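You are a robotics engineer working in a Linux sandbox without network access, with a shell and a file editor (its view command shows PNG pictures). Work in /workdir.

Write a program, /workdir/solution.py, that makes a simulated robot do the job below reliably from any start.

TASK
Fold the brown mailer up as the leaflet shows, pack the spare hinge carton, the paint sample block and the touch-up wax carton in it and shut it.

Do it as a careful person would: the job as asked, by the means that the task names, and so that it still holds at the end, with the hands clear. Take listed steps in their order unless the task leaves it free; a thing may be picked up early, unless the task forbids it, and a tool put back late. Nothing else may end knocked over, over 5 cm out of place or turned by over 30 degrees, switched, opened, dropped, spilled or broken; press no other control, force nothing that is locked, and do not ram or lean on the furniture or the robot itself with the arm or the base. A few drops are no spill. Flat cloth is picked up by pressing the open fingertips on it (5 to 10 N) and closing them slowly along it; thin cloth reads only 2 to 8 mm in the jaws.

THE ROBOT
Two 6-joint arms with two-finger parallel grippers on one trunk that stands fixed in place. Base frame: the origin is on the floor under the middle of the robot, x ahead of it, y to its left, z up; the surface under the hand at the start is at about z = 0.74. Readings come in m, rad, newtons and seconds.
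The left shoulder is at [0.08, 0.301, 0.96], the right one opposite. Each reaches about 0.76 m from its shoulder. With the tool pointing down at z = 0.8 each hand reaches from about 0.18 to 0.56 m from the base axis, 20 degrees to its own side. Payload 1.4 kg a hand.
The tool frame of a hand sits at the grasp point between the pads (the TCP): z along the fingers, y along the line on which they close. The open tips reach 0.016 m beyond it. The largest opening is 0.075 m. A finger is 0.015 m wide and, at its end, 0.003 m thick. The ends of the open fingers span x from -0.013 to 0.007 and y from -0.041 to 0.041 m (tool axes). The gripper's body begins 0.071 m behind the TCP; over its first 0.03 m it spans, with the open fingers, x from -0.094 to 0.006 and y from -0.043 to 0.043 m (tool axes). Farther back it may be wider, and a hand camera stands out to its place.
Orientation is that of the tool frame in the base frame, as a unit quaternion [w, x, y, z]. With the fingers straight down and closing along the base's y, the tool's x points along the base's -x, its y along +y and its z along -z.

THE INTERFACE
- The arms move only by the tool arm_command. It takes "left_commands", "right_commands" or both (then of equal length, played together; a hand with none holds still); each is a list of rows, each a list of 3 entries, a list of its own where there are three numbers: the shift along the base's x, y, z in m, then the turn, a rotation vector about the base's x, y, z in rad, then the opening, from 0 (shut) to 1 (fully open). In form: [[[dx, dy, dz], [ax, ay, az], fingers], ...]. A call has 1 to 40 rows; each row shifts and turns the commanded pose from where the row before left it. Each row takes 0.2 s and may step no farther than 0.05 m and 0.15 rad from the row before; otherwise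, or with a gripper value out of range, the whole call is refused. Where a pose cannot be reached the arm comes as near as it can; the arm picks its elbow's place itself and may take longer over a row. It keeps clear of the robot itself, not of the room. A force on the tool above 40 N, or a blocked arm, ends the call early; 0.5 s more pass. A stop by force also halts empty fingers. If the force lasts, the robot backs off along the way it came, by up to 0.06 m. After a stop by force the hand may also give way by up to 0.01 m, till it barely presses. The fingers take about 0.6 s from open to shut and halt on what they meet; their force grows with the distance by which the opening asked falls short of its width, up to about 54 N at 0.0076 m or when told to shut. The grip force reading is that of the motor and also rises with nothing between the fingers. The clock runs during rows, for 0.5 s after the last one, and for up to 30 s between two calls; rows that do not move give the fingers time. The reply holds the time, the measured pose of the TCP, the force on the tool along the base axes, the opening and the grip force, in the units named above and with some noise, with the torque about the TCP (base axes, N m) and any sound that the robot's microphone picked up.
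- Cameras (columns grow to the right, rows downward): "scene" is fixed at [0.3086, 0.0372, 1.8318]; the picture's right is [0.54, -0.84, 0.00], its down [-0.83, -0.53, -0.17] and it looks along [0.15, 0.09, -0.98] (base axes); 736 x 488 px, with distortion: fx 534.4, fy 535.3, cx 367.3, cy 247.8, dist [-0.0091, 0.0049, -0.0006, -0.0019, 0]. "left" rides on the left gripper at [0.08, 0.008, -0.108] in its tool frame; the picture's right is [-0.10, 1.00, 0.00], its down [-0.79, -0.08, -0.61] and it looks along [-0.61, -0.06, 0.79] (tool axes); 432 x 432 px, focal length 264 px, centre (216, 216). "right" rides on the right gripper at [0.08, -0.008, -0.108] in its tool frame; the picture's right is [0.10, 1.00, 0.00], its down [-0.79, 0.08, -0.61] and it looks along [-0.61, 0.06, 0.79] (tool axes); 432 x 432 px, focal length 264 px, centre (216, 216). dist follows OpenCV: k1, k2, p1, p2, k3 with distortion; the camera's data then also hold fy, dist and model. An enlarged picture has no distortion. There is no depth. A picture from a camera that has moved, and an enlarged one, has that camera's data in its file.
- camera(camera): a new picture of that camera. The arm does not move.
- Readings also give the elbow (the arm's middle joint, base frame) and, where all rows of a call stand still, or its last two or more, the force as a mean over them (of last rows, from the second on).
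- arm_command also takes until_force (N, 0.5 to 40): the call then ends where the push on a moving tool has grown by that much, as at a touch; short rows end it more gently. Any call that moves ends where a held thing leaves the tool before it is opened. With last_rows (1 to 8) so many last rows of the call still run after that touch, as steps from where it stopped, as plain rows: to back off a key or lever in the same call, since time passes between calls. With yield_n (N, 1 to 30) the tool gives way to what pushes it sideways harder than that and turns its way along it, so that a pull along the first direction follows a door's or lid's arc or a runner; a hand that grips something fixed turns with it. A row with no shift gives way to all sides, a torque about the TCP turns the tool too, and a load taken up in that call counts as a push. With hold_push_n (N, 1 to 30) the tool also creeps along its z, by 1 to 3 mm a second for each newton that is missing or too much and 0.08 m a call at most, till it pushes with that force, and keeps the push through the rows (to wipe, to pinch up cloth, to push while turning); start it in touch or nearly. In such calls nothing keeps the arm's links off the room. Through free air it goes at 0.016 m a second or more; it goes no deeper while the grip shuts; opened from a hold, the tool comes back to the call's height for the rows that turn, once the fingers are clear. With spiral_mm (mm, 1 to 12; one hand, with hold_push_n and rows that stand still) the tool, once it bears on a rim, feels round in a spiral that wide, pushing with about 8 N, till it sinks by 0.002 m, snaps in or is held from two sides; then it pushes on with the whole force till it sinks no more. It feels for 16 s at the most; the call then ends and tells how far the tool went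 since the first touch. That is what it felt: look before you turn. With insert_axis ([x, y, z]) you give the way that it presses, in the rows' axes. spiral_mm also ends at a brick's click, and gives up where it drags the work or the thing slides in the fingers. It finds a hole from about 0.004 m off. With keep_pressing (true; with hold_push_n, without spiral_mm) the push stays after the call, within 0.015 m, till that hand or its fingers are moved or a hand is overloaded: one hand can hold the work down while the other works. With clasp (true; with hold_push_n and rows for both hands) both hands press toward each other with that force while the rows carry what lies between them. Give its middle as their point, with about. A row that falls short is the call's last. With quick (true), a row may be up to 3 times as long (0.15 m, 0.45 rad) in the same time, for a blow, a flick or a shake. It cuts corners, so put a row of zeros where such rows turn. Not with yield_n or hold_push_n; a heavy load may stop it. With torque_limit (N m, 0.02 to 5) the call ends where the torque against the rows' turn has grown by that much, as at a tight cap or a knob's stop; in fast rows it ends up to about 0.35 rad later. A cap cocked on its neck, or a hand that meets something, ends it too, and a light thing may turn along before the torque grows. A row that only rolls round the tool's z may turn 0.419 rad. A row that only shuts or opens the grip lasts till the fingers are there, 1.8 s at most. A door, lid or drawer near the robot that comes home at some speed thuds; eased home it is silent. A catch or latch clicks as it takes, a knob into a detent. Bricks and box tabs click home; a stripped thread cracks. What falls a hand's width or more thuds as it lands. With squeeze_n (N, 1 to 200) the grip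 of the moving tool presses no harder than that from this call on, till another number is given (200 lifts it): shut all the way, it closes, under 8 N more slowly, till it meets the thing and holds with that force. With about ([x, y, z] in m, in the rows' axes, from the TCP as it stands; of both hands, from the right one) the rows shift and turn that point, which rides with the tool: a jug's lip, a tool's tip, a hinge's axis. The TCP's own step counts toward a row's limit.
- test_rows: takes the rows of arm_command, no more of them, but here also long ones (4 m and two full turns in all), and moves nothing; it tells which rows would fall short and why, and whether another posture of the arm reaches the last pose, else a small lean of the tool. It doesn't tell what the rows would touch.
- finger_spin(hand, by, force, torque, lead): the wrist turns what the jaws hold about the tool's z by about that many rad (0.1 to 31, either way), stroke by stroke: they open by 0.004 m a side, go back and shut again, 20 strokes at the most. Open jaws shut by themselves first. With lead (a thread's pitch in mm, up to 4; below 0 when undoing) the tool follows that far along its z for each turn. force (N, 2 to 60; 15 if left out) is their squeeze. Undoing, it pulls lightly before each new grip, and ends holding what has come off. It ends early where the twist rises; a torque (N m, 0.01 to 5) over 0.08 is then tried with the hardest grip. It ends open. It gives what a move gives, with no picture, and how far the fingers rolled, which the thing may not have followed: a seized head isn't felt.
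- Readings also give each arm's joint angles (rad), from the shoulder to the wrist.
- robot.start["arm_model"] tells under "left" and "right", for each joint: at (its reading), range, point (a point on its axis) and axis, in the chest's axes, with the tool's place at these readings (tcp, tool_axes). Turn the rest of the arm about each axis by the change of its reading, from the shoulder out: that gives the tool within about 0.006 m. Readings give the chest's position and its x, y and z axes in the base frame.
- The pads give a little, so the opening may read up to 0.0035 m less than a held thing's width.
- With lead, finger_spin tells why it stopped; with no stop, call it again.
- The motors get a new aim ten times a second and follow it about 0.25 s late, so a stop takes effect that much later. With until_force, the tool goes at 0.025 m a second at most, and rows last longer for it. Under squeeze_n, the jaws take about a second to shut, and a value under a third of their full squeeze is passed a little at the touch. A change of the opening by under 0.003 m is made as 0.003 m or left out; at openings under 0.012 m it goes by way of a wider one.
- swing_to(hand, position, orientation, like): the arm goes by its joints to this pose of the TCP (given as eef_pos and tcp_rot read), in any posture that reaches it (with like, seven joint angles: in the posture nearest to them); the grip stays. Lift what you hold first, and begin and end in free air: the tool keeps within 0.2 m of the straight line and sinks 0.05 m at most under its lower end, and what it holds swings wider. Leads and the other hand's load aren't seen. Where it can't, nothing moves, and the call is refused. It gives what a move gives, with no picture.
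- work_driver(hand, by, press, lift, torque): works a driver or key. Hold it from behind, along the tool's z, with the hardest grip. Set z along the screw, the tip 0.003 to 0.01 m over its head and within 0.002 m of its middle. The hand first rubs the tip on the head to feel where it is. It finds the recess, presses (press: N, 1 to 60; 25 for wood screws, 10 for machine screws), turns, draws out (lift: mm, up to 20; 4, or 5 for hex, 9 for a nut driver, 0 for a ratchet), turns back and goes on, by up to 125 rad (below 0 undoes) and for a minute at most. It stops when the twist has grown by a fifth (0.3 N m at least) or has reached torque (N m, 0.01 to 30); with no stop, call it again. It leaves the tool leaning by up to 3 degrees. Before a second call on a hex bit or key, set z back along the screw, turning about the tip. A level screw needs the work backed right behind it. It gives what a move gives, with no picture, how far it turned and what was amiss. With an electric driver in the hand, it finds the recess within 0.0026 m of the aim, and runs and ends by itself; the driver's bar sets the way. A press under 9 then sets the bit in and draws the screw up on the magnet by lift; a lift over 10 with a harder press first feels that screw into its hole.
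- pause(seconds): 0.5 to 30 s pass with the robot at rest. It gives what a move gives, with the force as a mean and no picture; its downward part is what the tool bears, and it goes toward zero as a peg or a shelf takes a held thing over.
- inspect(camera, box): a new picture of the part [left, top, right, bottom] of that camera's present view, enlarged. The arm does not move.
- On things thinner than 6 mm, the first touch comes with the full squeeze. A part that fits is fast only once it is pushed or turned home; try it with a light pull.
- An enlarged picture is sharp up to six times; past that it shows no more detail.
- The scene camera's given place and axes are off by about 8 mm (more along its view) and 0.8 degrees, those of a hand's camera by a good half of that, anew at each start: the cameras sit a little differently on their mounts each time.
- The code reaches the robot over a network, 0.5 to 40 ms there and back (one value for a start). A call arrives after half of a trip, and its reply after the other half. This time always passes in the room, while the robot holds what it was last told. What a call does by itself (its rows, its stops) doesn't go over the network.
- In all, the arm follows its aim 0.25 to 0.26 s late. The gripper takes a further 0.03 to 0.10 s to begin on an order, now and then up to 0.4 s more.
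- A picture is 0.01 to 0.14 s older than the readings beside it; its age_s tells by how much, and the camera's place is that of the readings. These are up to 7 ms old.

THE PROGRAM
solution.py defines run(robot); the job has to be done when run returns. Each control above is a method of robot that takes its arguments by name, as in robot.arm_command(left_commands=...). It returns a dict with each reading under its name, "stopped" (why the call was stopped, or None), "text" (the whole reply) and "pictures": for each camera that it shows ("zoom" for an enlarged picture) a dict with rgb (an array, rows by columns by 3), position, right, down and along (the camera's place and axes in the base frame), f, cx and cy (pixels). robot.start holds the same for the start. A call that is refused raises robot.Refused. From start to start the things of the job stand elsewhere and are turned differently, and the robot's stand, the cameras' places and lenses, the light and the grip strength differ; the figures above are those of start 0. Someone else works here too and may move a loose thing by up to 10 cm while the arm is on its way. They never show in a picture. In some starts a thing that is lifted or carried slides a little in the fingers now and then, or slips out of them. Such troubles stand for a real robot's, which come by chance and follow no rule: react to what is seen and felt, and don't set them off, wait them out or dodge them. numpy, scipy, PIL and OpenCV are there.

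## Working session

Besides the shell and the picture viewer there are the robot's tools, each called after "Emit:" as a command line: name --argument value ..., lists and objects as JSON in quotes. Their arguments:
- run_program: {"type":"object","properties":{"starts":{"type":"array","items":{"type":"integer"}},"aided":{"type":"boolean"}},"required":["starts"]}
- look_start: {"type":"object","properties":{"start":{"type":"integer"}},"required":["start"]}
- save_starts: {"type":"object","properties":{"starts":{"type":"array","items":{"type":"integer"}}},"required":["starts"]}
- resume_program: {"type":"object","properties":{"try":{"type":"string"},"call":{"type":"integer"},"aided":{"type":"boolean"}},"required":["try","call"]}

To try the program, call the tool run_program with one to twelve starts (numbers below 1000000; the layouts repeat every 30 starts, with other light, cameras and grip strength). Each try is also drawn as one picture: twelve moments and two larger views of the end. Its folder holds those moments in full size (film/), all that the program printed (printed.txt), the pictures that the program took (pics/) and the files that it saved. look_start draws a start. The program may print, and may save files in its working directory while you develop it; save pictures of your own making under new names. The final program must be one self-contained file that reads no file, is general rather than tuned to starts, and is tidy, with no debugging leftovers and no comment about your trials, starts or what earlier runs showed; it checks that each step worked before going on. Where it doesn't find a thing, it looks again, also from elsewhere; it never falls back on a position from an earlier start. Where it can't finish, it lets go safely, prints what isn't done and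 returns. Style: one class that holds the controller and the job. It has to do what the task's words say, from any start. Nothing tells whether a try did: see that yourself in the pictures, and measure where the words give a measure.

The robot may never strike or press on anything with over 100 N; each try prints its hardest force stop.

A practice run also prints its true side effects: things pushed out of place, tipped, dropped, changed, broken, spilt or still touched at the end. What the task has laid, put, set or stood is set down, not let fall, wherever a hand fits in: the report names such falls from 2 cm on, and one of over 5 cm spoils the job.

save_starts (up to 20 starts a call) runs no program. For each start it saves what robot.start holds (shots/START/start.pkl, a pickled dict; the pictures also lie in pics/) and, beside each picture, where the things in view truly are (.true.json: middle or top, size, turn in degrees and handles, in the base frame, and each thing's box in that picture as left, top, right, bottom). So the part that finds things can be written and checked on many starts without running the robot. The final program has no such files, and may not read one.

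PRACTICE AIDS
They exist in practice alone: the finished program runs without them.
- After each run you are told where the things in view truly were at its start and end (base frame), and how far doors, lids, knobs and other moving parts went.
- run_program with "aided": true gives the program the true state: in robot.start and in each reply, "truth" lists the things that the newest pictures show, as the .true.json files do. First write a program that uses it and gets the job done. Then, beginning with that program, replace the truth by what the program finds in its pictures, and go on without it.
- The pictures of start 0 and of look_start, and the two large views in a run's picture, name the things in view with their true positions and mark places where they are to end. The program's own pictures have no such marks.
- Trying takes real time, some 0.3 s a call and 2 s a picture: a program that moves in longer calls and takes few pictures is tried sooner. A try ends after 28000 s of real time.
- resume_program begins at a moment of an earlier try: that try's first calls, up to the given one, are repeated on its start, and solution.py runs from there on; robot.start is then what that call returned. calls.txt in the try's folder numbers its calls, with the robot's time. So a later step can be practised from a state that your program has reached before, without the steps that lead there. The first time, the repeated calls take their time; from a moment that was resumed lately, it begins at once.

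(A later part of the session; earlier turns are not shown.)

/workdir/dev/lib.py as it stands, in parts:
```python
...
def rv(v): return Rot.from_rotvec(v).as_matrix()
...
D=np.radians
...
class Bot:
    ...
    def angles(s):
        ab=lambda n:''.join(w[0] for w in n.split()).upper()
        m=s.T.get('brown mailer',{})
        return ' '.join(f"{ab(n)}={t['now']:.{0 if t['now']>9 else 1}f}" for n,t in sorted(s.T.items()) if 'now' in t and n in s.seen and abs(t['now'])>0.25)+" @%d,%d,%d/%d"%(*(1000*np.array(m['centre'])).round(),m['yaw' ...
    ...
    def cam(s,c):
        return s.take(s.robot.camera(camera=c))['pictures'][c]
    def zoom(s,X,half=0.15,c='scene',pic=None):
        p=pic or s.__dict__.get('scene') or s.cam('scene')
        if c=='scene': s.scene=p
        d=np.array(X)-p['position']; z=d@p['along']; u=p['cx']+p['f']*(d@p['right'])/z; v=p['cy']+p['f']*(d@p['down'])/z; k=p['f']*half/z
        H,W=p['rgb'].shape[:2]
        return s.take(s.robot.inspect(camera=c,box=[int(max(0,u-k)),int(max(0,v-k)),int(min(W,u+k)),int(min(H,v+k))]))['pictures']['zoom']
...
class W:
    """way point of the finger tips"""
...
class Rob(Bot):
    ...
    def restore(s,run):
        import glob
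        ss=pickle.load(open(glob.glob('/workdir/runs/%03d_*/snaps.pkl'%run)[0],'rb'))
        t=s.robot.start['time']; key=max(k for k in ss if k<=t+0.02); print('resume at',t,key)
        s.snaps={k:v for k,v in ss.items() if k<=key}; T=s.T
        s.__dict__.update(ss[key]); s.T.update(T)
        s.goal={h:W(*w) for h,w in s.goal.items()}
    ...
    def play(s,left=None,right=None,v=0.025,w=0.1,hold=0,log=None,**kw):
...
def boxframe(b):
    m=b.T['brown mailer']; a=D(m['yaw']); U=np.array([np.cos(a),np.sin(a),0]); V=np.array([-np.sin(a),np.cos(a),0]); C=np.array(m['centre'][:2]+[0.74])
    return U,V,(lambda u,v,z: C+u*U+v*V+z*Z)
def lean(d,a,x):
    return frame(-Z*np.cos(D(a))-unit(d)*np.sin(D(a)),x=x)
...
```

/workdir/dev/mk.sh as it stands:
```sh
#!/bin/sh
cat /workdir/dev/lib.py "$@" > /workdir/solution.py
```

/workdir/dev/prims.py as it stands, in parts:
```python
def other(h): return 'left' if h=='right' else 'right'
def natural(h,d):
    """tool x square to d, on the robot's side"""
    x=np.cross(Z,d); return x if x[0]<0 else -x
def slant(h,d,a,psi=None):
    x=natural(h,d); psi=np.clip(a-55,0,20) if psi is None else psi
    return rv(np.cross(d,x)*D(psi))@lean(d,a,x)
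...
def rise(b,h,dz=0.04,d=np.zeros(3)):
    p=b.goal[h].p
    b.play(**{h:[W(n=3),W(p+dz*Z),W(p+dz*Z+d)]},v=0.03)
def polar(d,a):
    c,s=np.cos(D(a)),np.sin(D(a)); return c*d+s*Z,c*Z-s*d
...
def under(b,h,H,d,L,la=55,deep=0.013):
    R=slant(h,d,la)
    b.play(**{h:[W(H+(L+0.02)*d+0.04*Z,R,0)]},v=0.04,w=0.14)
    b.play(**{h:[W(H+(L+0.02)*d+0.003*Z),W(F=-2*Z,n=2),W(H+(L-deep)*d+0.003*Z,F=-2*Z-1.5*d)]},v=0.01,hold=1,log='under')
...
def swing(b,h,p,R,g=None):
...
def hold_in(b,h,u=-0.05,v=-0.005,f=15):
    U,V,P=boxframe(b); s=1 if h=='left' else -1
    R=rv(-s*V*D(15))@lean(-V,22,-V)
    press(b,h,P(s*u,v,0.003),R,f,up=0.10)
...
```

```bash
cd /workdir && cat dev/prims.py && cat dev/g4.py dev/g5.py dev/g6.py dev/g8.py && ls dev runs | tail -80
```

```text
def other(h): return 'left' if h=='right' else 'right'
def natural(h,d):
    """tool x square to d, on the robot's side"""
    x=np.cross(Z,d); return x if x[0]<0 else -x
def slant(h,d,a,psi=None):
    x=natural(h,d); psi=np.clip(a-55,0,20) if psi is None else psi
    return rv(np.cross(d,x)*D(psi))@lean(d,a,x)
def press(b,h,p,R,f,up=0.03,side=np.zeros(3)):
    b.play(**{h:[W(p+up*Z,R,0)]},v=0.04,w=0.14)
    b.play(**{h:[W(p),W(F=-f*Z+side,n=3)]},v=0.015,log='hold')
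def rise(b,h,dz=0.04,d=np.zeros(3)):
    p=b.goal[h].p
    b.play(**{h:[W(n=3),W(p+dz*Z),W(p+dz*Z+d)]},v=0.03)
def polar(d,a):
    c,s=np.cos(D(a)),np.sin(D(a)); return c*d+s*Z,c*Z-s*d
def edge_lift(b,h,H,d,L,N,top,tau,la=12,ti=-15,ya=-12,v=0.003):
    x=natural(h,d); c=-x
    R=rv(np.cross(c,-d)*D(ya))@rv(np.cross(c,-Z)*D(ti))@lean(d,la,x)
    o=R@np.array([-0.006 if ti>0 else 0.004,0.0375*np.sign(R[:,1]@d),0])
    Q=lambda p,F=(0,0,0),n=None: W(p-o,R,1,F=F,n=n)
    b.play(**{h:[Q(H+(L+0.018)*d+0.04*Z)]},v=0.04,w=0.14)
    b.play(**{h:[Q(H+(L+0.016)*d),W(F=-3*Z,n=3)]},v=0.012,hold=3)
    z0=(b.tip(h)-b.goal[h].p)[2]; H=H+z0*Z
    b.play(**{h:[Q(H+L*d,-2.5*Z-3*d,4),W(F=-N*d-2.5*Z,n=4),W(F=-N*d-2.5*Z,n=2),Q(H+L*d+0.002*Z,-N*d,2)]},v=0.005,log='in z0=%.1f'%(z0*1000))
    for a0,a1 in((0,top/3),(top/3,2*top/3),(2*top/3,top)):
        ws=[]
        for al in np.linspace(a0,a1,4)[1:]:
            r,t=polar(d,al); ws.append(Q(H+0.004*Z+L*r,-N*r+tau/L*min(1,al/18)*t))
        b.play(**{h:ws},v=v,hold=1,log='a%d'%a1)
    p=b.goal[h].p
    b.play(**{h:[W(n=4),W(p+0.02*d),W(p+(0.035+L*(1-np.cos(D(top))))*d+0.01*Z)]},v=0.02,hold=1,log='off')
def arc(h,H,d,path,tau,N=0):
    """path: (angle, radius, lean)"""
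    ws=[]
    for (a0,r0,l0),(a1,r1,l1) in zip(path,path[1:]):
        for k in np.linspace(0,1,int(abs(a1-a0)//12)+3)[1:]:
            a,rad=a0+k*(a1-a0),r0+k*(r1-r0); r,t=polar(d,a); T=tau/rad*min(1,a/18)
            ws.append(W(H+rad*r-0.004*t,slant(h,d,l0+k*(l1-l0)),0,F=T*t-(N+(0.8*T if r1<r0-0.01 else 0))*r))
    return ws
def sweep(b,h,H,d,path,tau,N=0,v=0.012,log='sweep',hold=2):
    b.play(**{h:arc(h,H,d,path,tau,N)},v=v,hold=hold,log=log)
def unfold(h,H,d,r,l0,l1):
    ws=[]
    for k in np.linspace(0,1,7):
        a=138-k*62; e,t=polar(d,a)
        ws.append(W(H+r*e-0.004*t,slant(h,d,l0+k*(l1-l0)),0,F=0.3/r*max(0,(a-85)/55)*t,n=3))
    return ws+[W(H+r*Z+0.06*d,n=4)]
def under(b,h,H,d,L,la=55,deep=0.013):
    R=slant(h,d,la)
    b.play(**{h:[W(H+(L+0.02)*d+0.04*Z,R,0)]},v=0.04,w=0.14)
    b.play(**{h:[W(H+(L+0.02)*d+0.003*Z),W(F=-2*Z,n=2),W(H+(L-deep)*d+0.003*Z,F=-2*Z-1.5*d)]},v=0.01,hold=1,log='under')
def away(b,h,y=0.33):
    s=1 if h=='left' else -1
    p=b.goal[h].p
    b.play(**{h:[W(n=2),W([p[0],p[1],max(p[2],0.86)]),W([0.36,s*y,0.90],DOWN)]},v=0.04,w=0.14)
def swing(b,h,p,R,g=None):
    A=b.A[h]; q0=b.q[h]
    sols=[A.ik(np.array(p)-TIP*R[:,2],R,np.r_[q0[:5],r]) for r in(q0[5],1.5,-1.5)]
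    q,e=min(sols,key=lambda x:round(x[1],3))
    if e>0.003: print('IKswing',h,e,q,p); raise Halt()
    n=int(np.abs(q-q0).max()/0.3)+1; ws=[]
    for k in np.arange(1,n+1)/n:
        a,Rk=A.fk(q0+k*(q-q0))[:2]; ws.append(W(a+TIP*Rk[:,2],Rk,g))
    b.play(**{h:ws},v=0.04,w=0.14)
def carry(b,h,to,yaw,sx,u0=0.045,la=10):
    U,V,P=boxframe(b); c=P(0,0,0); a=(yaw-b.T['brown mailer']['yaw']+180)%360-180
    s=-1 if h=='left' else 1
    R=lean(-V,6,sx*U); p=P(s*u0,-0.066,0.042)
    swing(b,h,p+0.07*Z,R,0.5)
    b.play(**{h:[W(p),W(g=0,n=6)]},v=0.015,squeeze_n=15,log='pinch')
    to=np.array([*to,0.74])
    b.play(**{h:[W(c+k*(to-c)+rv(Z*D(a*k))@(p-c),rv(Z*D(a*k))@R) for k in np.linspace(0,1,7)[1:]]},v=0.015,w=0.08,hold=2,log='carried')
    p=b.goal[h].p
    b.play(**{h:[W(g=0.5,n=4),W(p+0.07*Z)]},v=0.02,log='free')
def hold_in(b,h,u=-0.05,v=-0.005,f=15):
    U,V,P=boxframe(b); s=1 if h=='left' else -1
    R=rv(-s*V*D(15))@lean(-V,22,-V)
    press(b,h,P(s*u,v,0.003),R,f,up=0.10)
def ear(b,h,sv,z=0.022,rad=0.04,la=40):
    """sv: -1 front, +1 back"""
    U,V,P=boxframe(b); s=-1 if h=='left' else 1; d=s*U; n=-sv*V
    H=P(s*0.100,sv*0.067,z)
    def Q(a,off,T,psi):
        c,k=np.cos(D(a)),np.sin(D(a)); r=c*d+k*n; t=c*n-k*d
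        return W(H+rad*r-off*t,slant(h,d,la,psi),0,F=T*t-0.4*T*Z)
    psi=(lambda a:10+a*10/140) if sv<0 else (lambda a:a*25/140)
    w=Q(0,0.032,0,psi(0))
    b.play(**{h:[W(w.p+0.06*d+0.07*Z,w.R,0),W(w.p+0.05*d),w]},v=0.03,w=0.14)
    b.play(**{h:[Q(a,0.006,0.1/rad*min(1,a/20),psi(a)) for a in range(0,91,15)]},v=0.008,hold=1,log='ear90')
    b.play(**{h:[Q(a,0.005,0.1/rad,psi(a)) for a in range(105,136,15)]+[Q(145,0.005,4,psi(145))]},v=0.008,hold=2,log='ear140')
    b.take(b.robot.pause(seconds=10))
    w=Q(80,0.012,0,psi(80))
    b.play(**{h:[Q(120,0.005,1,psi(120)),Q(100,0.005,0.5,psi(100)),w,W(w.p+0.05*d+0.02*Z)]},v=0.012,hold=1,log='earoff')
def main(robot):
    b=Rob(robot); b.restore(37); U,V,P=boxframe(b); L,F='left','right'
    HB=P(0,0.0615,0.0015)
    sweep(b,L,HB,V,[(2,0.228,55),(22,0.225,76),(22,0.13,78)],0.15)
    sweep(b,L,HB,V,[(22,0.13,78),(46,0.13,72)],0.33)
    p=b.goal[L].p
    b.play(left=[W(P(0,0.22,0.055),slant(L,V,76)),W(P(0,0.33,0.05)),W(P(0,0.33,0.15),slant(L,V,15)),W(P(0,0.13,0.14))],v=0.03,log='off')
    rise(b,F,0.05,-0.16*V)
    press(b,L,P(0,0.10,0.003),slant(L,V,15),5,up=0.05)
    u0=-0.035
    under(b,F,P(u0,-0.0615,0),-V,0.0645)
    rise(b,L,0.04)
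    press(b,L,P(u0,0.005,0.003),slant(L,V,28),22)
    U,V,P=boxframe(b)
    H=P(u0,-0.0615,0.0015)
    sweep(b,F,H,-V,[(5,0.052,55),(45,0.052,55)],0.33,2,v=0.008)
    sweep(b,F,H,-V,[(45,0.052,55),(90,0.05,55)],0.33,0,v=0.008)
    sweep(b,F,H,-V,[(90,0.05,55),(120,0.05,60)],0.33,0,v=0.008)
    sweep(b,F,H,-V,[(120,0.05,60),(143,0.05,65)],0.45,0,v=0.008)
    b.cam('right')
    rise(b,L,0.04); 
    b.play(left=[W(P(0,0.13,0.14)),W(P(0,0.33,0.15)),W(P(0,0.33,0.05),slant(L,V,76))],v=0.03,log='round')
    U,V,P=boxframe(b); HB=P(u0,0.0615,0.0015)
    sweep(b,L,HB,V,[(10,0.26,76),(22,0.13,78)],0.1)
    sweep(b,L,HB,V,[(22,0.13,78),(90,0.13,60)],0.33)
    sweep(b,L,HB,V,[(90,0.13,60),(120,0.13,50)],0.33)
    sweep(b,L,HB,V,[(120,0.13,50),(148,0.13,40)],0.35)
    b.zoom(P(0,0.0,0),0.3)
def main(robot):
    b=Rob(robot); b.restore(42); U,V,P=boxframe(b); L,F='left','right'; u0=-0.035
    HB=P(u0,0.0615,0.0015); HF=P(u0,-0.0615,0.0015)
    sweep(b,L,HB,V,[(38,0.12,78),(65,0.11,72),(75,0.048,68)],0.3)
    sweep(b,L,HB,V,[(75,0.048,68),(115,0.05,55)],0.33)
    sweep(b,L,HB,V,[(115,0.05,55),(143,0.052,45)],0.4,v=0.008)
    b.play(left=W(F=-10*Z-4*V,n=3),hold=2,log='down')
    b.take(robot.pause(seconds=10)); print(b.angles())
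    b.cam('left')
    b.play(left=unfold(L,HB,V,0.05,45,60),right=unfold(F,HF,-V,0.05,65,60),hold=2,log='away')
    b.cam('scene'); print(b.angles())
    b.zoom(P(0,0.0,0),0.3); b.cam('left')
def fake(b,c,yaw):
    if type(b.robot).__name__=='Fake': b.T['brown mailer'].update(centre=[*c,0.741],yaw=yaw)
def main(robot):
    b=Rob(robot); b.restore(43); U,V,P=boxframe(b); L,R='left','right'
    away(b,R); away(b,L,0.36)
    shift_item(b,R,'touch-up wax carton',(0.32,-0.45)); away(b,R)
    carry(b,R,(0.42,-0.02),-55,-1); fake(b,(0.42,-0.02),-55)
    b.cam('scene'); print(b.angles())
    p=b.goal[R].p; b.play(right=W(p+[-0.02,-0.07,0.02]))
    carry(b,R,(0.42,0),-90,1); fake(b,(0.42,0),-90)
    away(b,R,0.28)
    b.cam('scene'); print(b.angles())
    hold_in(b,L)
    ear(b,R,-1); b.cam('right'); ear(b,R,1); b.cam('right')
    U,V,P=boxframe(b)
    b.zoom(P(0,0.0,0),0.3); print(b.angles())
def main(robot):
    b=Rob(robot); b.restore(44); U,V,P=boxframe(b); L,R='left','right'
    ear(b,R,-1); b.cam('right'); ear(b,R,1); b.cam('right')
    U,V,P=boxframe(b)
    H=P(0.172,0,0)
    edge_lift(b,R,P(0.172,-0.015,0),U,0.066,9,45,0.2)
    b.cam('right')
    b.zoom(P(0,0.0,0),0.3); print(b.angles())
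dev:
dry.py
e1.py
e2.py
e3.py
e4.py
e5.py
e6.py
e7.py
e8.py
e9.py
f1.py
f2.py
g1.py
g2.py
g3.py
g4.py
g5.py
g6.py
g7.py
g8.py
lib.py
mk.sh
mont.py
plot.py
prims.py
util.py

runs:
003_start0
004_start0
005_start0
006_start0
007_start0
008_start0
009_start0
009_start1
010_start0
011_start0
012_start0
013_start0
014_start0
015_start0
016_start0
017_start0
018_start0
019_start0
020_start0
021_start0
022_start0
023_start0
024_start0
025_start0
026_start0
027_start16
028_start16
029_start16
030_start16
031_start0
032_start16
033_start16
034_start16
035_start16
036_start16
037_start16
038_start16
039_start16
040_start16
041_start16
042_start16
043_start16
044_start16
045_start16
046_start16
```

```bash
cd /workdir && ls runs/046_start16 runs/046_start16/pics && cat runs/046_start16/printed.txt && tail -25 runs/046_start16/calls.txt | cut -c1-200 && ls runs/00[3-6]*/pics start0/pics && cat dev/dry.py dev/mont.py dev/util.py
```

```text
runs/046_start16:
calls.txt
film
film.png
pics
printed.txt
snaps.pkl
solution.py

runs/046_start16/pics:
099_right.json
099_right.png
107_right.json
107_right.png
116_right.json
116_right.png
117_scene.json
117_scene.png
118_zoom.json
118_zoom.png
resume at 167.6 167.6
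ear90[174.2] r: e[-4  4  0] F[-3 -2  2] BW=73 FW=88 LBE=-1.1 LFE=-1.0 LOW=0.5 RBE=-1.0 RFE=79 @421,-3,741/-94
ear140[176.6] r: e[-18   2  -6] F[ 4 -1 -1] BW=73 FW=71 LBE=-1.1 LFE=-1.0 LOW=0.5 RBE=-1.0 RFE=172 @421,-3,741/-94
earoff[190.0] r: e[-1  1 -1] F[-1  1 -2] BW=73 FW=71 LBE=-1.1 LFE=-1.0 LOW=0.5 RBE=-1.0 RFE=103 @421,-3,741/-94
ear90[196.5] r: e[-7  6 -4] F[ 3 -1 -2] BW=82 FW=71 LBE=-1.1 LFE=-1.0 LOW=0.5 RBE=86 RFE=103 @421,-3,741/-94
ear140[198.9] r: e[ 9 -4 -3] F[-4 -4  1] BW=70 FW=71 LBE=-1.1 LFE=-1.0 LOW=0.4 RBE=134 RFE=103 @423,-2,741/-92
earoff[212.4] r: e[ 0  1 -1] F[ 0  1 -2] BW=66 FW=71 LBE=-1.1 LFE=-1.0 LOW=0.4 RBE=84 RFE=103 @424,-2,741/-92
in z0=1.3[219.5] r: e[-4  3  1] F[-3 -7 -1] BW=66 FW=71 LBE=-1.1 LFE=-1.0 LOW=0.4 RBE=84 RFE=103 @424,-2,741/-92
a15[221.6] r: e[-4  3 -1] F[-1 -8 -2] BW=66 FW=71 LBE=-1.1 LFE=-1.0 LOW=0.4 RBE=84 RFE=103 RIW=5.1 ROW=2.0 RWT=5.2 @424,-2,741/-92
a30[223.6] r: e[-4  3 -1] F[-1 -9  0] BW=66 FW=71 LBE=-1.1 LFE=-1.0 LOW=0.4 RBE=84 RFE=103 RIW=14 RWT=14 @424,-2,741/-92
a45[225.5] r: e[-6 37  0] F[ 0  0 -2] BW=66 FW=71 LBE=-1.1 LFE=-1.0 LOW=0.4 RBE=84 RFE=103 RIW=1.1 ROW=0.4 RWT=-1.4 @424,-2,741/-92
off[227.6] r: e[-2  3 -1] F[3 1 0] BW=66 FW=71 LBE=-1.1 LFE=-1.0 LOW=0.4 RFE=103 RIW=1.1 ROW=0.4 RWT=-1.4 @424,-2,741/-92
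BW=66 FW=71 LBE=-1.1 LFE=-1.0 LOW=0.4 RFE=103 RIW=1.1 ROW=0.4 RWT=-1.4 @424,-2,741/-92
57 162.7 s camera
58 165.0 s arm_command
59 167.6 s arm_command
60 170.3 s arm_command
61 174.2 s arm_command
62 176.6 s arm_command
63 187.1 s pause
64 190.0 s arm_command
65 190.0 s camera
66 192.6 s arm_command
67 196.5 s arm_command
68 198.9 s arm_command
69 209.5 s pause
70 212.4 s arm_command
71 212.4 s camera
72 214.0 s arm_command
73 216.6 s arm_command
74 219.5 s arm_command
75 221.6 s arm_command
76 223.6 s arm_command
77 225.5 s arm_command
78 227.6 s arm_command
79 227.6 s camera
80 227.7 s camera
81 227.7 s inspect
runs/003_start0/pics:
000_left.json
000_left.png
000_right.json
000_right.png
000_scene.json
000_scene.png

runs/004_start0/pics:
000_left.json
000_left.png
000_right.json
000_right.png
000_scene.json
000_scene.png
002_scene.json
002_scene.png
003_zoom.json
003_zoom.png
004_zoom.json
004_zoom.png
005_zoom.json
005_zoom.png
006_zoom.json
006_zoom.png
007_zoom.json
007_zoom.png
008_zoom.json
008_zoom.png
009_zoom.json
009_zoom.png
010_zoom.json
010_zoom.png
011_zoom.json
011_zoom.png
012_zoom.json
012_zoom.png
013_zoom.json
013_zoom.png

runs/005_start0/pics:
000_left.json
000_left.png
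000_right.json
000_right.png
000_scene.json
000_scene.png
018_scene.json
018_scene.png
019_zoom.json
019_zoom.png
020_right.json
020_right.png
022_zoom.json
022_zoom.png
023_right.json
023_right.png
026_zoom.json
026_zoom.png
027_right.json
027_right.png
029_zoom.json
029_zoom.png
030_right.json
030_right.png

runs/006_start0/pics:
000_left.json
000_left.png
000_right.json
000_right.png
000_scene.json
000_scene.png
009_scene.json
009_scene.png
010_zoom.json
010_zoom.png
011_right.json
011_right.png
013_zoom.json
013_zoom.png
014_right.json
014_right.png
017_zoom.json
017_zoom.png
018_right.json
018_right.png
023_zoom.json
023_zoom.png
024_right.json
024_right.png
027_zoom.json
027_zoom.png
028_right.json
028_right.png
035_right.json
035_right.png

start0/pics:
000_left.json
000_left.png
000_right.json
000_right.png
000_scene.json
000_scene.png
"""dry.py [start]: runs solution.py on a fake robot (kinematics only)"""
import sys,pickle,json,numpy as np,os,io,contextlib
sys.path.insert(0,'/workdir'); os.makedirs('/tmp/dry',exist_ok=True); os.chdir('/tmp/dry')
import solution as S
from scipy.spatial.transform import Rotation as Rot
st=int(sys.argv[1]) if len(sys.argv)>1 else 16
class Fake:
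    Refused=RuntimeError
    def __init__(s):
        s.start=pickle.load(open(f'/workdir/shots/{st}/start.pkl','rb'))
        s.start['truth']=json.load(open(f'/workdir/shots/{st}/pics/000_scene.true.json'))['things']
        s.start['time']=float(sys.argv[2]) if len(sys.argv)>2 else 0
        s.r=dict(s.start); s.r.pop('truth')
        if s.start['time']: s.start['truth']=[]
    def arm_command(s,**kw):
        s.r=dict(s.r)
        for h in('left','right'):
            rows=kw.get(h+'_commands')
            if not rows: continue
            n=len(rows)
            b=S.BOT; g=b.goal[h]
            s.r[h+'_eef_pos']=list(g.p-0.016*g.R[:,2]); q=Rot.from_matrix(g.R).as_quat(); s.r[h+'_tcp_rot']=[q[3],*q[:3]]
        s.r['time']+=0.2*n+0.5
        return s.r
    def camera(s,camera): return dict(s.r,pictures={camera:s.start['pictures'][camera]})
    def inspect(s,camera,box): return dict(s.r,pictures={'zoom':s.start['pictures'][camera]})
    def pause(s,seconds): return s.r
o=S.Rob.__init__
def init(s,r): o(s,r); S.BOT=s
S.Rob.__init__=init
buf=io.StringIO()
with contextlib.redirect_stdout(buf): S.run(Fake())
L=buf.getvalue().splitlines(); print(len(L),'lines;',*[l for l in L if l.startswith(('IK','halt'))],'| last:',[l[:12] for l in L[-4:]])
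import sys,glob
from PIL import Image,ImageDraw
# mont.py run pattern [cols] [width] [first] [last]
run=sorted(glob.glob('/workdir/runs/%03d_*'%int(sys.argv[1].split('_')[0])+(sys.argv[1].split('_')[1] if '_' in sys.argv[1] else '')))[0]
pats=sys.argv[2].split(',')
fs=sorted(f for p in pats for f in glob.glob(f'{run}/pics/*{p}*.png') if not f.split('/')[-1].startswith('000'))
cols=int(sys.argv[3]) if len(sys.argv)>3 else 3
w=int(sys.argv[4]) if len(sys.argv)>4 else 480
if len(sys.argv)>5: fs=fs[int(sys.argv[5]):int(sys.argv[6]) if len(sys.argv)>6 else None]
ims=[Image.open(f).convert('RGB') for f in fs]
ims=[im.crop(((im.width-im.height)//2,0,(im.width+im.height)//2,im.height)) if 'zoom' in f else im for im,f in zip(ims,fs)]
ims=[im.resize((w,w*im.height//im.width),Image.LANCZOS) for im in ims]
h=max(im.height for im in ims)
W=Image.new('RGB',(w*cols,h*((len(ims)+cols-1)//cols)))
for i,(im,f) in enumerate(zip(ims,fs)):
    im=im.point(lambda v:min(255,int(255*(v/200)**0.85)))
    ImageDraw.Draw(im).text((3,3),f.split('/')[-1][:-4],fill=(255,255,0)); W.paste(im,((i%cols)*w,(i//cols)*h))
W.save('/tmp/a.png'); print(len(fs),W.size)
import json,numpy as np,cv2
from PIL import Image
def loadpic(path):
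    p=json.load(open(path[:-4]+'.json'))
    for k in ('position','right','down','along'): p[k]=np.array(p[k])
    p['rgb']=np.array(Image.open(path).convert('RGB'))
    return p
def project(p,X):
    d=np.asarray(X,float)-p['position']
    z=d@p['along']; x=d@p['right']/z; y=d@p['down']/z
    if 'dist' in p and p['dist'] is not None:
        k1,k2,p1,p2,k3=p['dist']; r2=x*x+y*y; g=1+k1*r2+k2*r2*r2+k3*r2**3
        x,y=x*g+2*p1*x*y+p2*(r2+2*x*x), y*g+p1*(r2+2*y*y)+2*p2*x*y
    return np.stack([p['cx']+p['f']*x,p['cy']+p.get('fy',p['f'])*y],-1)
```

View /workdir/start0/pics/000_scene.png

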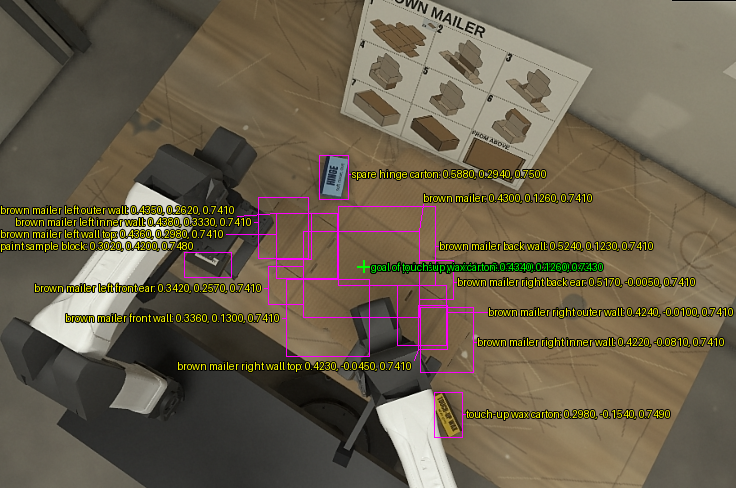

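```bash
cd /workdir && python3 - <<'E'
from PIL import Image
import glob
for f in sorted(glob.glob('runs/004_start0/pics/*zoom.png')):
    print(f,Image.open(f).size)
E
python3 dev/mont.py 4 zoom 4 380 0 8
```

```text
runs/004_start0/pics/003_zoom.png (736, 486)
runs/004_start0/pics/004_zoom.png (736, 486)
runs/004_start0/pics/005_zoom.png (736, 486)
runs/004_start0/pics/006_zoom.png (736, 486)
runs/004_start0/pics/007_zoom.png (736, 486)
runs/004_start0/pics/008_zoom.png (736, 486)
runs/004_start0/pics/009_zoom.png (736, 486)
runs/004_start0/pics/010_zoom.png (736, 486)
runs/004_start0/pics/011_zoom.png (736, 486)
runs/004_start0/pics/012_zoom.png (736, 486)
runs/004_start0/pics/013_zoom.png (736, 486)
8 (1520, 760)
```

View /tmp/a.png

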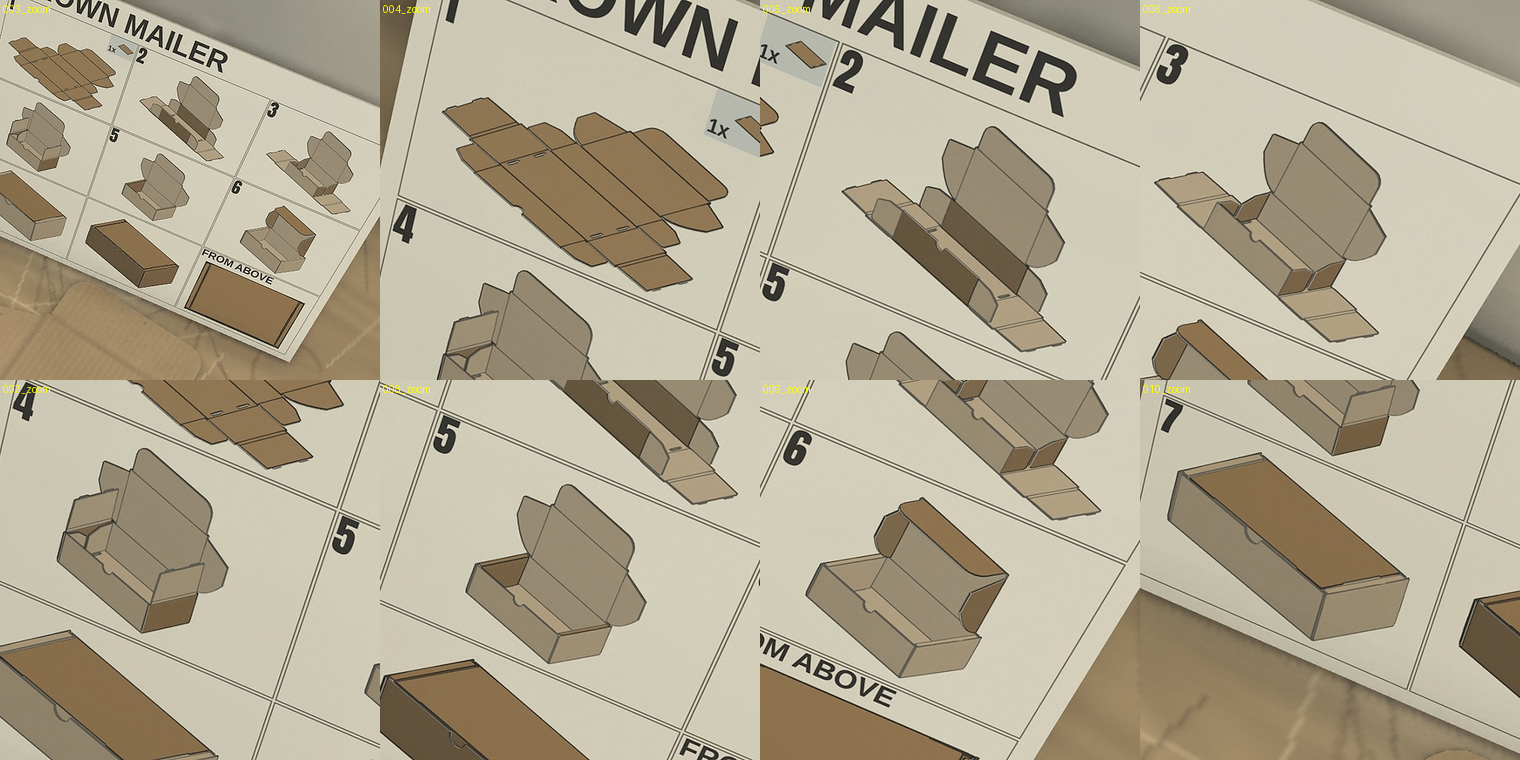

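View /workdir/runs/046_start16/pics/118_zoom.png

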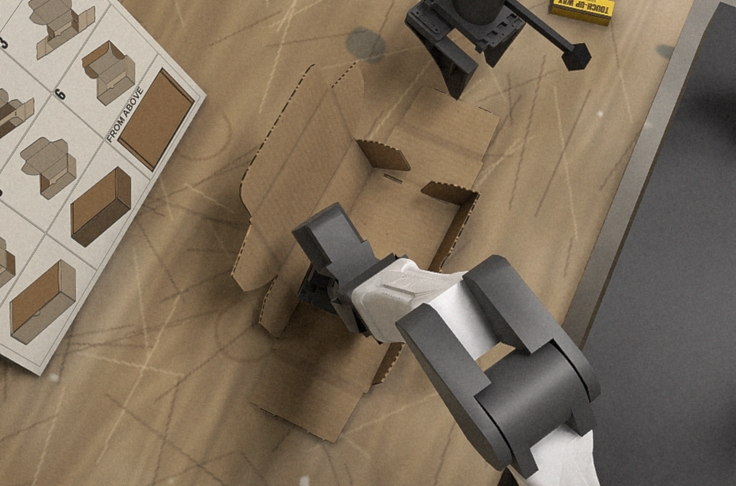

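```bash
cd /workdir && cat >> dev/prims.py <<'E'
def att(d,a,back):
    """lean toward d by a, then tip the hand toward the robot by back"""
    x=natural(None,d)
    return rv(np.cross(Z,x)*D(back))@lean(d,a,x)
def side_under(b,h,v0=-0.02):
    U,V,P=boxframe(b); s=-1 if h=='left' else 1; d=s*U; o=other(h)
    R=lean(-V,6,-d); p=P(-s*0.04,-0.071,0.042)
    swing(b,o,p+0.07*Z,R,0.6)
    b.play(**{o:[W(p),W(g=0,n=6)]},v=0.015,squeeze_n=15,log='pinch')
    b.play(**{o:[W(P(-s*0.04,-0.0615,0.042)),W(P(-s*0.04,-0.058,0.075))]},v=0.01,hold=2,log='up')
    b.cam(h)
    under(b,h,P(s*0.1032,v0,0),d,0.1345,deep=0.02)
    b.cam(h)
    b.play(**{o:[W(P(-s*0.04,-0.0615,0.046)),W(g=0.5,n=4),W(p+0.07*Z)]},v=0.015,log='down')
    hold_in(b,o,u=-0.04,f=18)
def side_roll(b,h,v0=-0.02):
    U,V,P=boxframe(b); s=-1 if h=='left' else 1; d=s*U
    H=P(s*0.1032,v0,0.0015)
    def Q(H,a,rad,la,back,T,g=0):
        r,t=polar(d,a); R=att(d,la,back)
        return W(H+rad*r-0.004*t+0.0375*g*d,R,g,F=T*t)
    b.play(**{h:[Q(H,a,0.112,55,a/9,2*min(1,a/18)) for a in range(6,91,12)]},v=0.012,hold=2,log='wall90')
    b.cam(h)
    T=P(s*0.1015,v0,0.067)
    b.play(**{h:[Q(T,a,0.042,55-(a-90)*55/70,10+(a-90)/14,2+(a-90)/25) for a in range(100,161,10)]},v=0.008,hold=2,log='over')
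    b.cam(h)
    b.play(**{h:[Q(T,160,0.042,0,15,5,g) for g in np.linspace(0.1,0.9,9)]},v=0.008,hold=2,log='open')
    b.cam(h)
    R=att(d,0,15)
    G=lambda ui,z,w,F: W(P(s*(ui+w/2),v0,z),R,w/0.075,F=F)
    b.play(**{h:[G(0.063,0.055,0.0675,-5*Z),G(0.066,0.05,0.05,-5*Z),G(0.07,0.035,0.042,-5*Z)]},v=0.005,hold=2,log='down')
    b.cam(h)
    r=b.play(**{h:[G(0.08,0.025,0.028,-4*Z),G(0.088,0.02,0.02,-3*Z),G(0.0985,0.02,0,-3*Z)]},v=0.004,hold=5,log='pinch',squeeze_n=30)
    print(r['text'][-300:])
    b.cam(h)
    b.play(**{h:[W(g=0.5,n=4),W(P(s*0.0985,v0-0.02,0.12))]},v=0.015,log='free')
E
cat > dev/h1.py <<'E'
def main(robot):
    b=Rob(robot); b.restore(46); U,V,P=boxframe(b); L,R='left','right'
    rise(b,L,0.10)
    side_under(b,R); side_roll(b,R)
    b.cam(R)
    b.zoom(P(0,0.0,0),0.3); print(b.angles())
E
sh dev/mk.sh dev/prims.py dev/h1.py && python3 dev/dry.py 16 212.4
```

```text
20 lines; | last: ['chest positi', 'chest axes: ', 'free[253.9] ', ' @424,-2,741']
```

Emit:
resume_program --try "046_start16" --call 71 --aided true

```text
start 16: the program ran to its end; ended at 259 s after 25 calls; force stops 0; side effects: spares is still touched; picture: runs/047_start16/film.png
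truly, at the start (base frame, m): brown mailer middle [0.429, -0.071, 0.741], turned 0.0 degrees; spare hinge carton middle [0.408, 0.501, 0.75], turned -63.0 degrees; brown mailer inside top [0.429, -0.067, 0.743], turned 0.0 degrees; paint sample block middle [0.252, 0.528, 0.748], turned -93.0 degrees; touch-up wax carton middle [0.399, -0.301, 0.749], turned 15.0 degrees; brown mailer left wall top middle [0.257, -0.071, 0.741], turned to 0.0 degrees (shut 90.0, open 0.0); brown mailer left outer wall middle [0.293, -0.071, 0.741], turned to 0.0 degrees (shut 90.0, open 0.0); brown mailer left inner wall middle [0.222, -0.071, 0.741], turned to 0.0 degrees (shut 90.0, open 0.0); brown mailer left back ear middle [0.301, 0.021, 0.741], turned to 0.0 degrees (shut 90.0, open 0.0); brown mailer left front ear middle [0.302, -0.164, 0.741], turned to -0.0 degrees (shut 90.0, open 0.0); brown mailer back wall middle [0.429, 0.023, 0.741], turned to -0.0 degrees (shut 90.0, open 0.0); brown mailer left lid wing middle [0.312, 0.116, 0.741], turned to 0.0 degrees (shut 90.0, open 0.0); brown mailer front wall middle [0.429, -0.165, 0.741], turned to 0.0 degrees (shut 90.0, open 0.0); brown mailer lid middle [0.429, 0.115, 0.741], turned to -0.0 degrees (shut 90.0, open 0.0); brown mailer right outer wall middle [0.565, -0.071, 0.741], turned to 0.0 degrees (shut 90.0, open 0.0); brown mailer right back ear middle [0.556, 0.022, 0.741], turned to 0.0 degrees (shut 90.0, open 0.0)
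truly, at the end (base frame, m): brown mailer middle [0.426, 0.008, 0.741], turned -88.0 degrees; spare hinge carton middle [0.408, 0.501, 0.75], turned -63.0 degrees; brown mailer inside top [0.43, 0.008, 0.743], turned -88.0 degrees; paint sample block middle [0.252, 0.528, 0.748], turned -93.0 degrees; touch-up wax carton middle [0.322, -0.439, 0.749], turned 9.0 degrees; brown mailer right inner wall middle [0.431, -0.115, 0.823], turned to 58.9 degrees (shut 90.0, open 0.0); brown mailer front wall middle [0.357, 0.005, 0.773], turned to 76.0 degrees (shut 90.0, open 0.0); brown mailer left outer wall middle [0.421, 0.144, 0.742], turned to 0.7 degrees (shut 90.0, open 0.0); brown mailer right front ear middle [0.387, -0.091, 0.778], turned to 94.7 degrees (shut 90.0, open 0.0); brown mailer right wall top middle [0.431, -0.136, 0.796], turned to 22.3 degrees (shut 90.0, open 0.0); brown mailer left front ear middle [0.352, 0.133, 0.772], turned to -1.0 degrees (shut 90.0, open 0.0); brown mailer back wall middle [0.5, 0.011, 0.772], turned to 67.5 degrees (shut 90.0, open 0.0); brown mailer right outer wall middle [0.431, -0.115, 0.767], turned to 51.9 degrees (shut 90.0, open 0.0); brown mailer left back ear middle [0.495, 0.138, 0.77], turned to -1.1 degrees (shut 90.0, open 0.0); brown mailer left wall top middle [0.42, 0.18, 0.742], turned to -0.0 degrees (shut 90.0, open 0.0); brown mailer right back ear middle [0.478, -0.093, 0.781], turned to 83.5 degrees (shut 90.0, open 0.0)
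truly, parts that move: brown mailer left wall top turns from 90 (shut) to 0 (open) degrees: 0 at the start, 0 to 0 on the way, -0 at the end; brown mailer left outer wall turns from 90 (shut) to 0 (open) degrees: 0 at the start, 0 to 0.8 on the way, 0.7 at the end; brown mailer left inner wall turns from 90 (shut) to 0 (open) degrees: 0 at the start, 0 to 0 on the way, -0 at the end; brown mailer left back ear turns from 90 (shut) to 0 (open) degrees: 0 at the start, -1.1 to 0 on the way, -1.1 at the end; brown mailer left front ear turns from 90 (shut) to 0 (open) degrees: -0 at the start, -1 to -0 on the way, -1 at the end; brown mailer back wall turns from 90 (shut) to 0 (open) degrees: -0 at the start, -0 to 81.6 on the way, 67.5 at the end; brown mailer left lid wing turns from 90 (shut) to 0 (open) degrees: 0 at the start, 0 to 0 on the way, -0 at the end; brown mailer front wall turns from 90 (shut) to 0 (open) degrees: 0 at the start, 0 to 88.5 on the way, 76 at the end
resume at 212.4 212.4
pinch[224.0] l: e[3 1 0] F[0 1 3] w2.7 BW=67 FW=84 LFE=-1.0 LOW=0.3 RBE=83 RFE=103 @420,1,741/-89
up[225.9] l: e[ 1  2 -3] F[ 0  0 -2] w2.7 BW=67 FW=72 LFE=-1.0 LOW=0.3 RBE=83 RFE=103 @427,-1,756/-89 t13
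under[229.8] r: e[ -6   1 -10] F[ 2 -2 -3] BW=67 FW=73 LBE=-1.1 LFE=-1.0 LOW=0.3 RBE=83 RFE=103 ROW=1.0 @425,6,757/-88 t13
down[233.0] l: e[ 5  1 -1] F[ 1  1 -3] BW=67 FW=78 LFE=-1.0 LOW=0.3 L=13 RBE=83 RFE=103 RIW=1.1 ROW=2.6 RWT=1.3 @426,7,750/-88 t8
hold[239.2] l: e[-12   7  -5] F[-1  0 23] BW=67 FW=78 LBE=-1.1 LFE=-1.0 LOW=0.8 RFE=103 RIW=2.6 ROW=6.1 RWT=2.9 @426,8,741/-88
wall90[243.3] r: e[-3  5  2] F[ 4 -1 -1] BW=67 FW=78 LBE=-1.1 LFE=-1.0 LOW=0.8 RBE=86 RFE=103 RIW=6.9 ROW=81 RWT=7.7 @426,8,741/-88
over[247.1] r: e[-4 15  1] F[-3 -2  4] BW=68 FW=77 LBE=-1.1 LFE=-1.0 LOW=0.7 RBE=110 RFE=122 RIW=22 ROW=96 RWT=46 @426,8,741/-88
open[249.8] r: e[-3 19 -4] F[3 4 2] BW=67 FW=76 LBE=-1.1 LFE=-1.0 LOW=0.7 RBE=99 RFE=103 RIW=39 ROW=91 RWT=45 @426,8,741/-88
down[253.2] r: e[-4 22 20] F[-2  0 17] BW=67 FW=77 LBE=-1.1 LFE=-1.0 LOW=0.7 RBE=99 RFE=108 RIW=93 ROW=94 RWT=17 @426,8,741/-88
pinch[255.9] r: e[-4 22 34] F[-2  0 23] w40.8 BW=67 FW=76 LBE=-1.1 LFE=-1.0 LOW=0.7 RBE=90 RFE=95 RIW=106 ROW=90 RWT=11 @426,8,741/-88
_grasp_force: 26.3
right_joint angles: [0.553, 0.597, 0.0, 1.74, 0.545, 1.607, 0.513]
right_elbow: [0.2031, -0.2119, 1.178]
right joints allow a turn about the tool's z of: [1.571, -2.618]
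chest position: [-0.0005, -0.0001, 0.96]
chest axes: [[1.0, 0.0, 0.0007], [0.0, 1.0, 0.0], [-0.0007, 0.0, 1.0]]
free[258.7] r: e[3 2 0] F[ 0  0 -1] BW=68 FW=76 LBE=-1.1 LFE=-1.0 LOW=0.7 RBE=84 RFE=95 RIW=59 ROW=52 RWT=22 @426,8,741/-88
BW=68 FW=76 LBE=-1.1 LFE=-1.0 LOW=0.7 RBE=84 RFE=95 RIW=59 ROW=52 RWT=22 @426,8,741/-88
```

```bash
cd /workdir && python3 dev/mont.py 47 right,zoom 3 460
```

```text
10 (1380, 1840)
```

View /tmp/a.png

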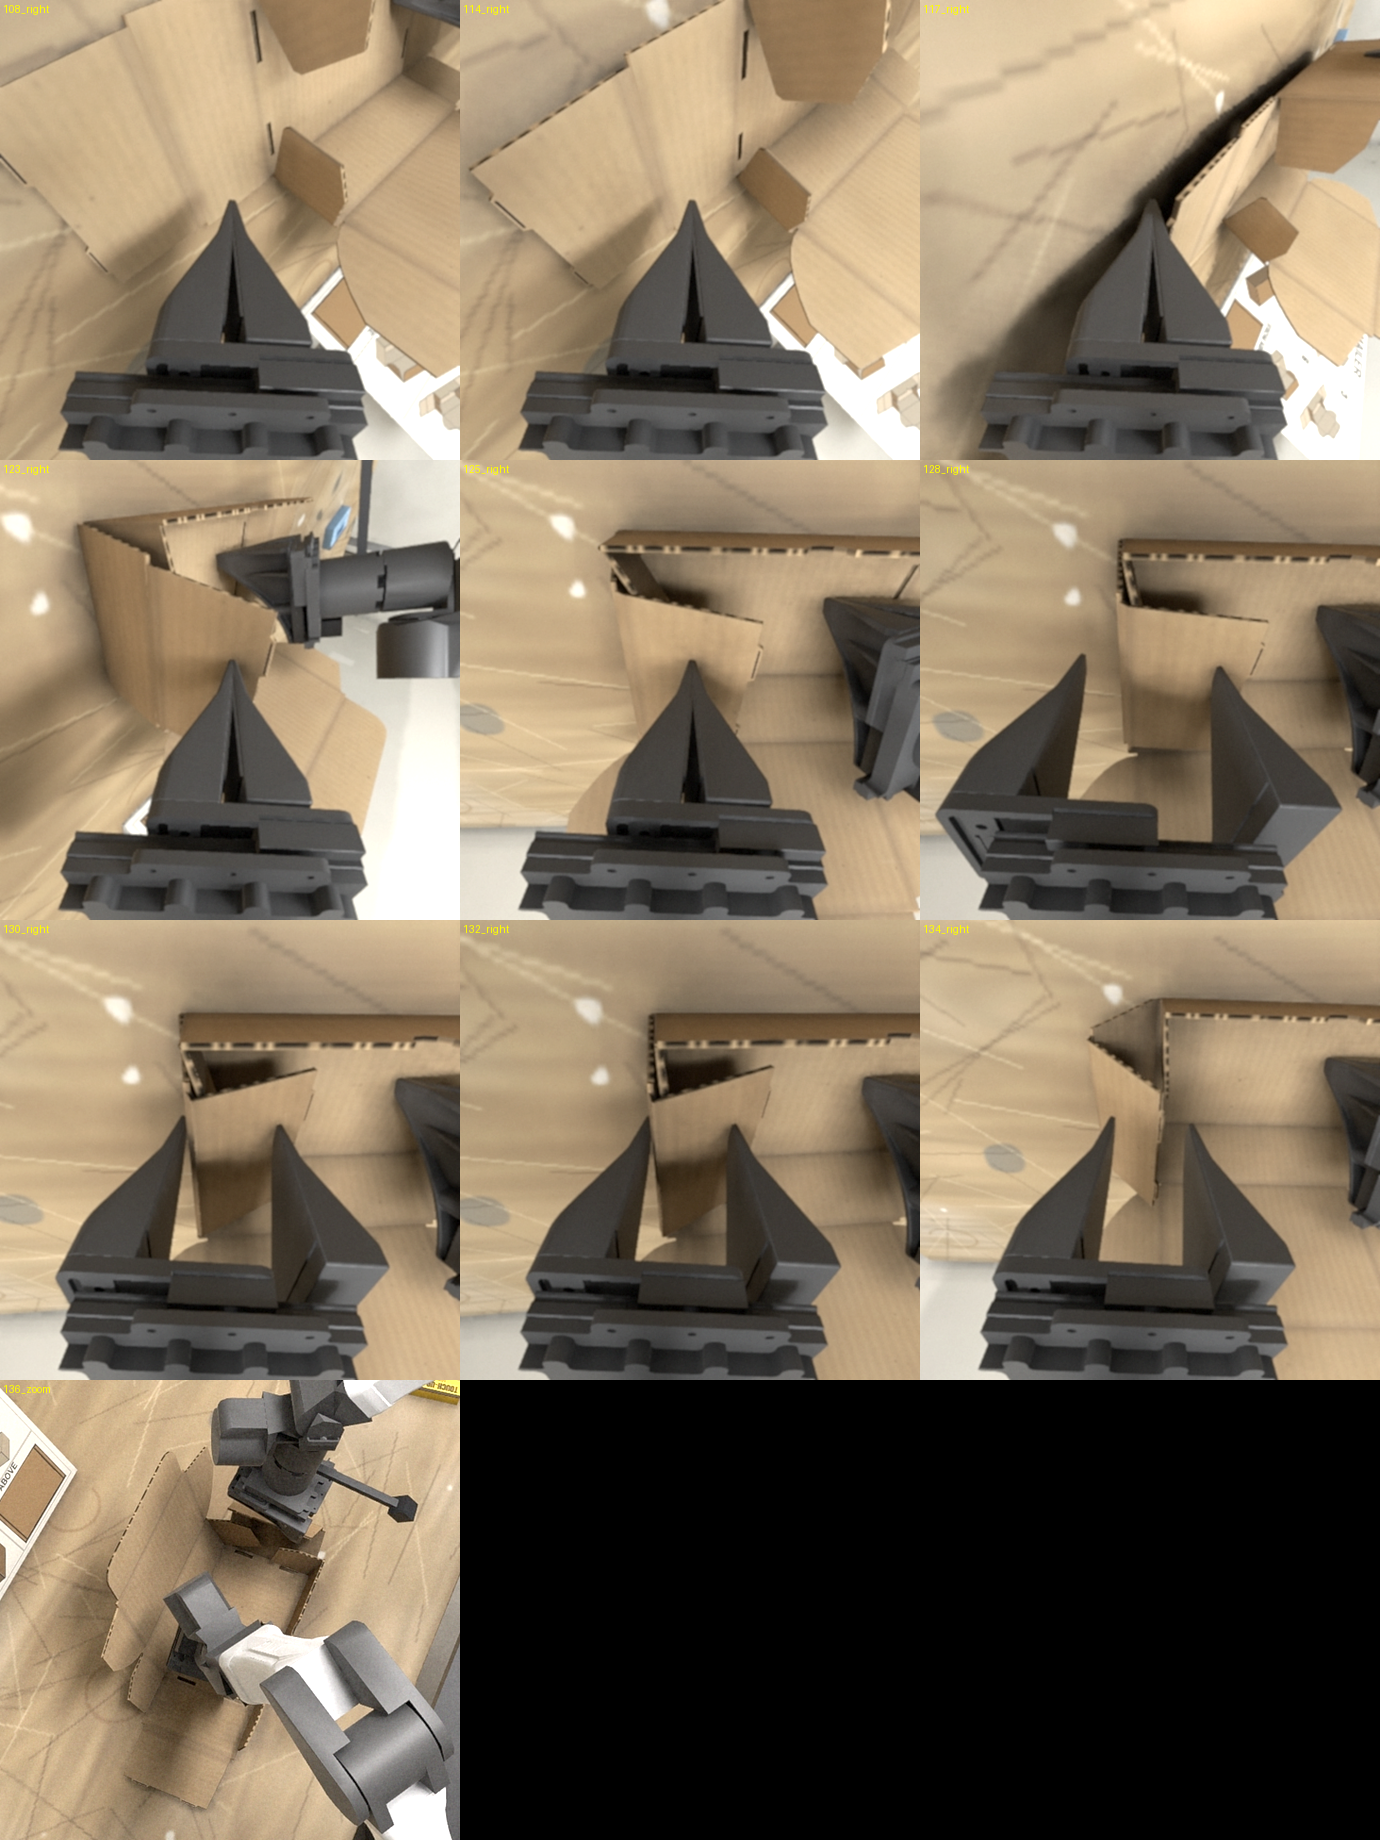

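```bash
cd /workdir && tail -4 runs/047_start16/calls.txt && cat >> dev/prims.py <<'E'
def wall_up(b,h,sv):
    U,V,P=boxframe(b); s=-1 if h=='left' else 1; d=s*U
    R=slant(h,d,45,10) if sv>0 else att(d,30,0)
    Q=lambda v,F=0,u=0.08,z=0.045: W(P(s*u,sv*v,z),R,0,F=-sv*F*V)
    if sv>0: b.play(**{h:[Q(0.02,u=0.22,z=0.11),Q(0.12,u=0.2),Q(0.12)]},v=0.03,w=0.14)
    else: b.play(**{h:[Q(0.02,u=0.2,z=0.14),Q(0.11,z=0.1,u=0.1),Q(0.11)]},v=0.03,w=0.14)
    b.play(**{h:[Q(0.085),Q(0.068,2.5)]},v=0.008,hold=2,log='wallup')
    b.play(**{h:[Q(0.074,0.5),Q(0.085)]},v=0.003)
    b.play(**{h:[Q(0.12),Q(0.12,u=0.2),Q(0.02,u=0.22,z=0.11)] if sv>0 else [Q(0.11),Q(0.11,z=0.12)]},v=0.03,log='walloff')
def roll(b,h,v0=-0.015):
    U,V,P=boxframe(b); s=-1 if h=='left' else 1; d=s*U
    R=att(d,0,15)
    G=lambda ui,z,w,F=(0,0,0): W(P(s*(ui+w/2),v0,z),R,w/0.075,F=F)
    b.play(**{h:[G(0.17,0.13,0.07),G(0.16,0.085,0.07)]},v=0.03,w=0.14)
    b.play(**{h:[G(0.10,0.09,0.07,-1.5*d-1*Z),G(0.07,0.085,0.07,-1.5*d-3*Z)]},v=0.008,hold=1,log='over')
    b.play(**{h:[G(0.063,0.068,0.07,-1*d-4*Z),G(0.063,0.055,0.065,-5*Z),G(0.064,0.048,0.05,-5*Z)]},v=0.005,hold=2,log='down')
    b.cam(h)
    b.play(**{h:[G(0.07,0.035,0.042,-5*Z)]},v=0.004,hold=2,log='down2')
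    b.cam(h)
    r=b.play(**{h:[G(0.08,0.025,0.028,-4*Z),G(0.088,0.02,0.02,-3*Z),G(0.0985,0.02,0,-3*Z)]},v=0.004,hold=5,log='pinch',squeeze_n=30)
    print([l for l in r['text'].splitlines() if 'sound' in l or 'click' in l], [k for k in r if 'sound' in k])
    b.cam(h)
    b.play(**{h:[W(g=0.5,n=4),W(P(s*0.0985,v0-0.02,0.12))]},v=0.015,log='free')
E
cat > dev/h2.py <<'E'
def main(robot):
    b=Rob(robot); b.restore(47); U,V,P=boxframe(b); L,R='left','right'
    wall_up(b,R,1); wall_up(b,R,-1); roll(b,R)
    b.cam(R)
    b.zoom(P(0,0.0,0),0.3); print(b.angles())
E
sh dev/mk.sh dev/prims.py dev/h2.py && python3 dev/dry.py 16 258.7
```

```text
93 258.7 s arm_command
94 258.7 s camera
95 258.8 s camera
96 258.8 s inspect
12 lines; | last: ['pinch[289.2]', '[] []', 'free[291.9] ', ' @426,8,741/']
```

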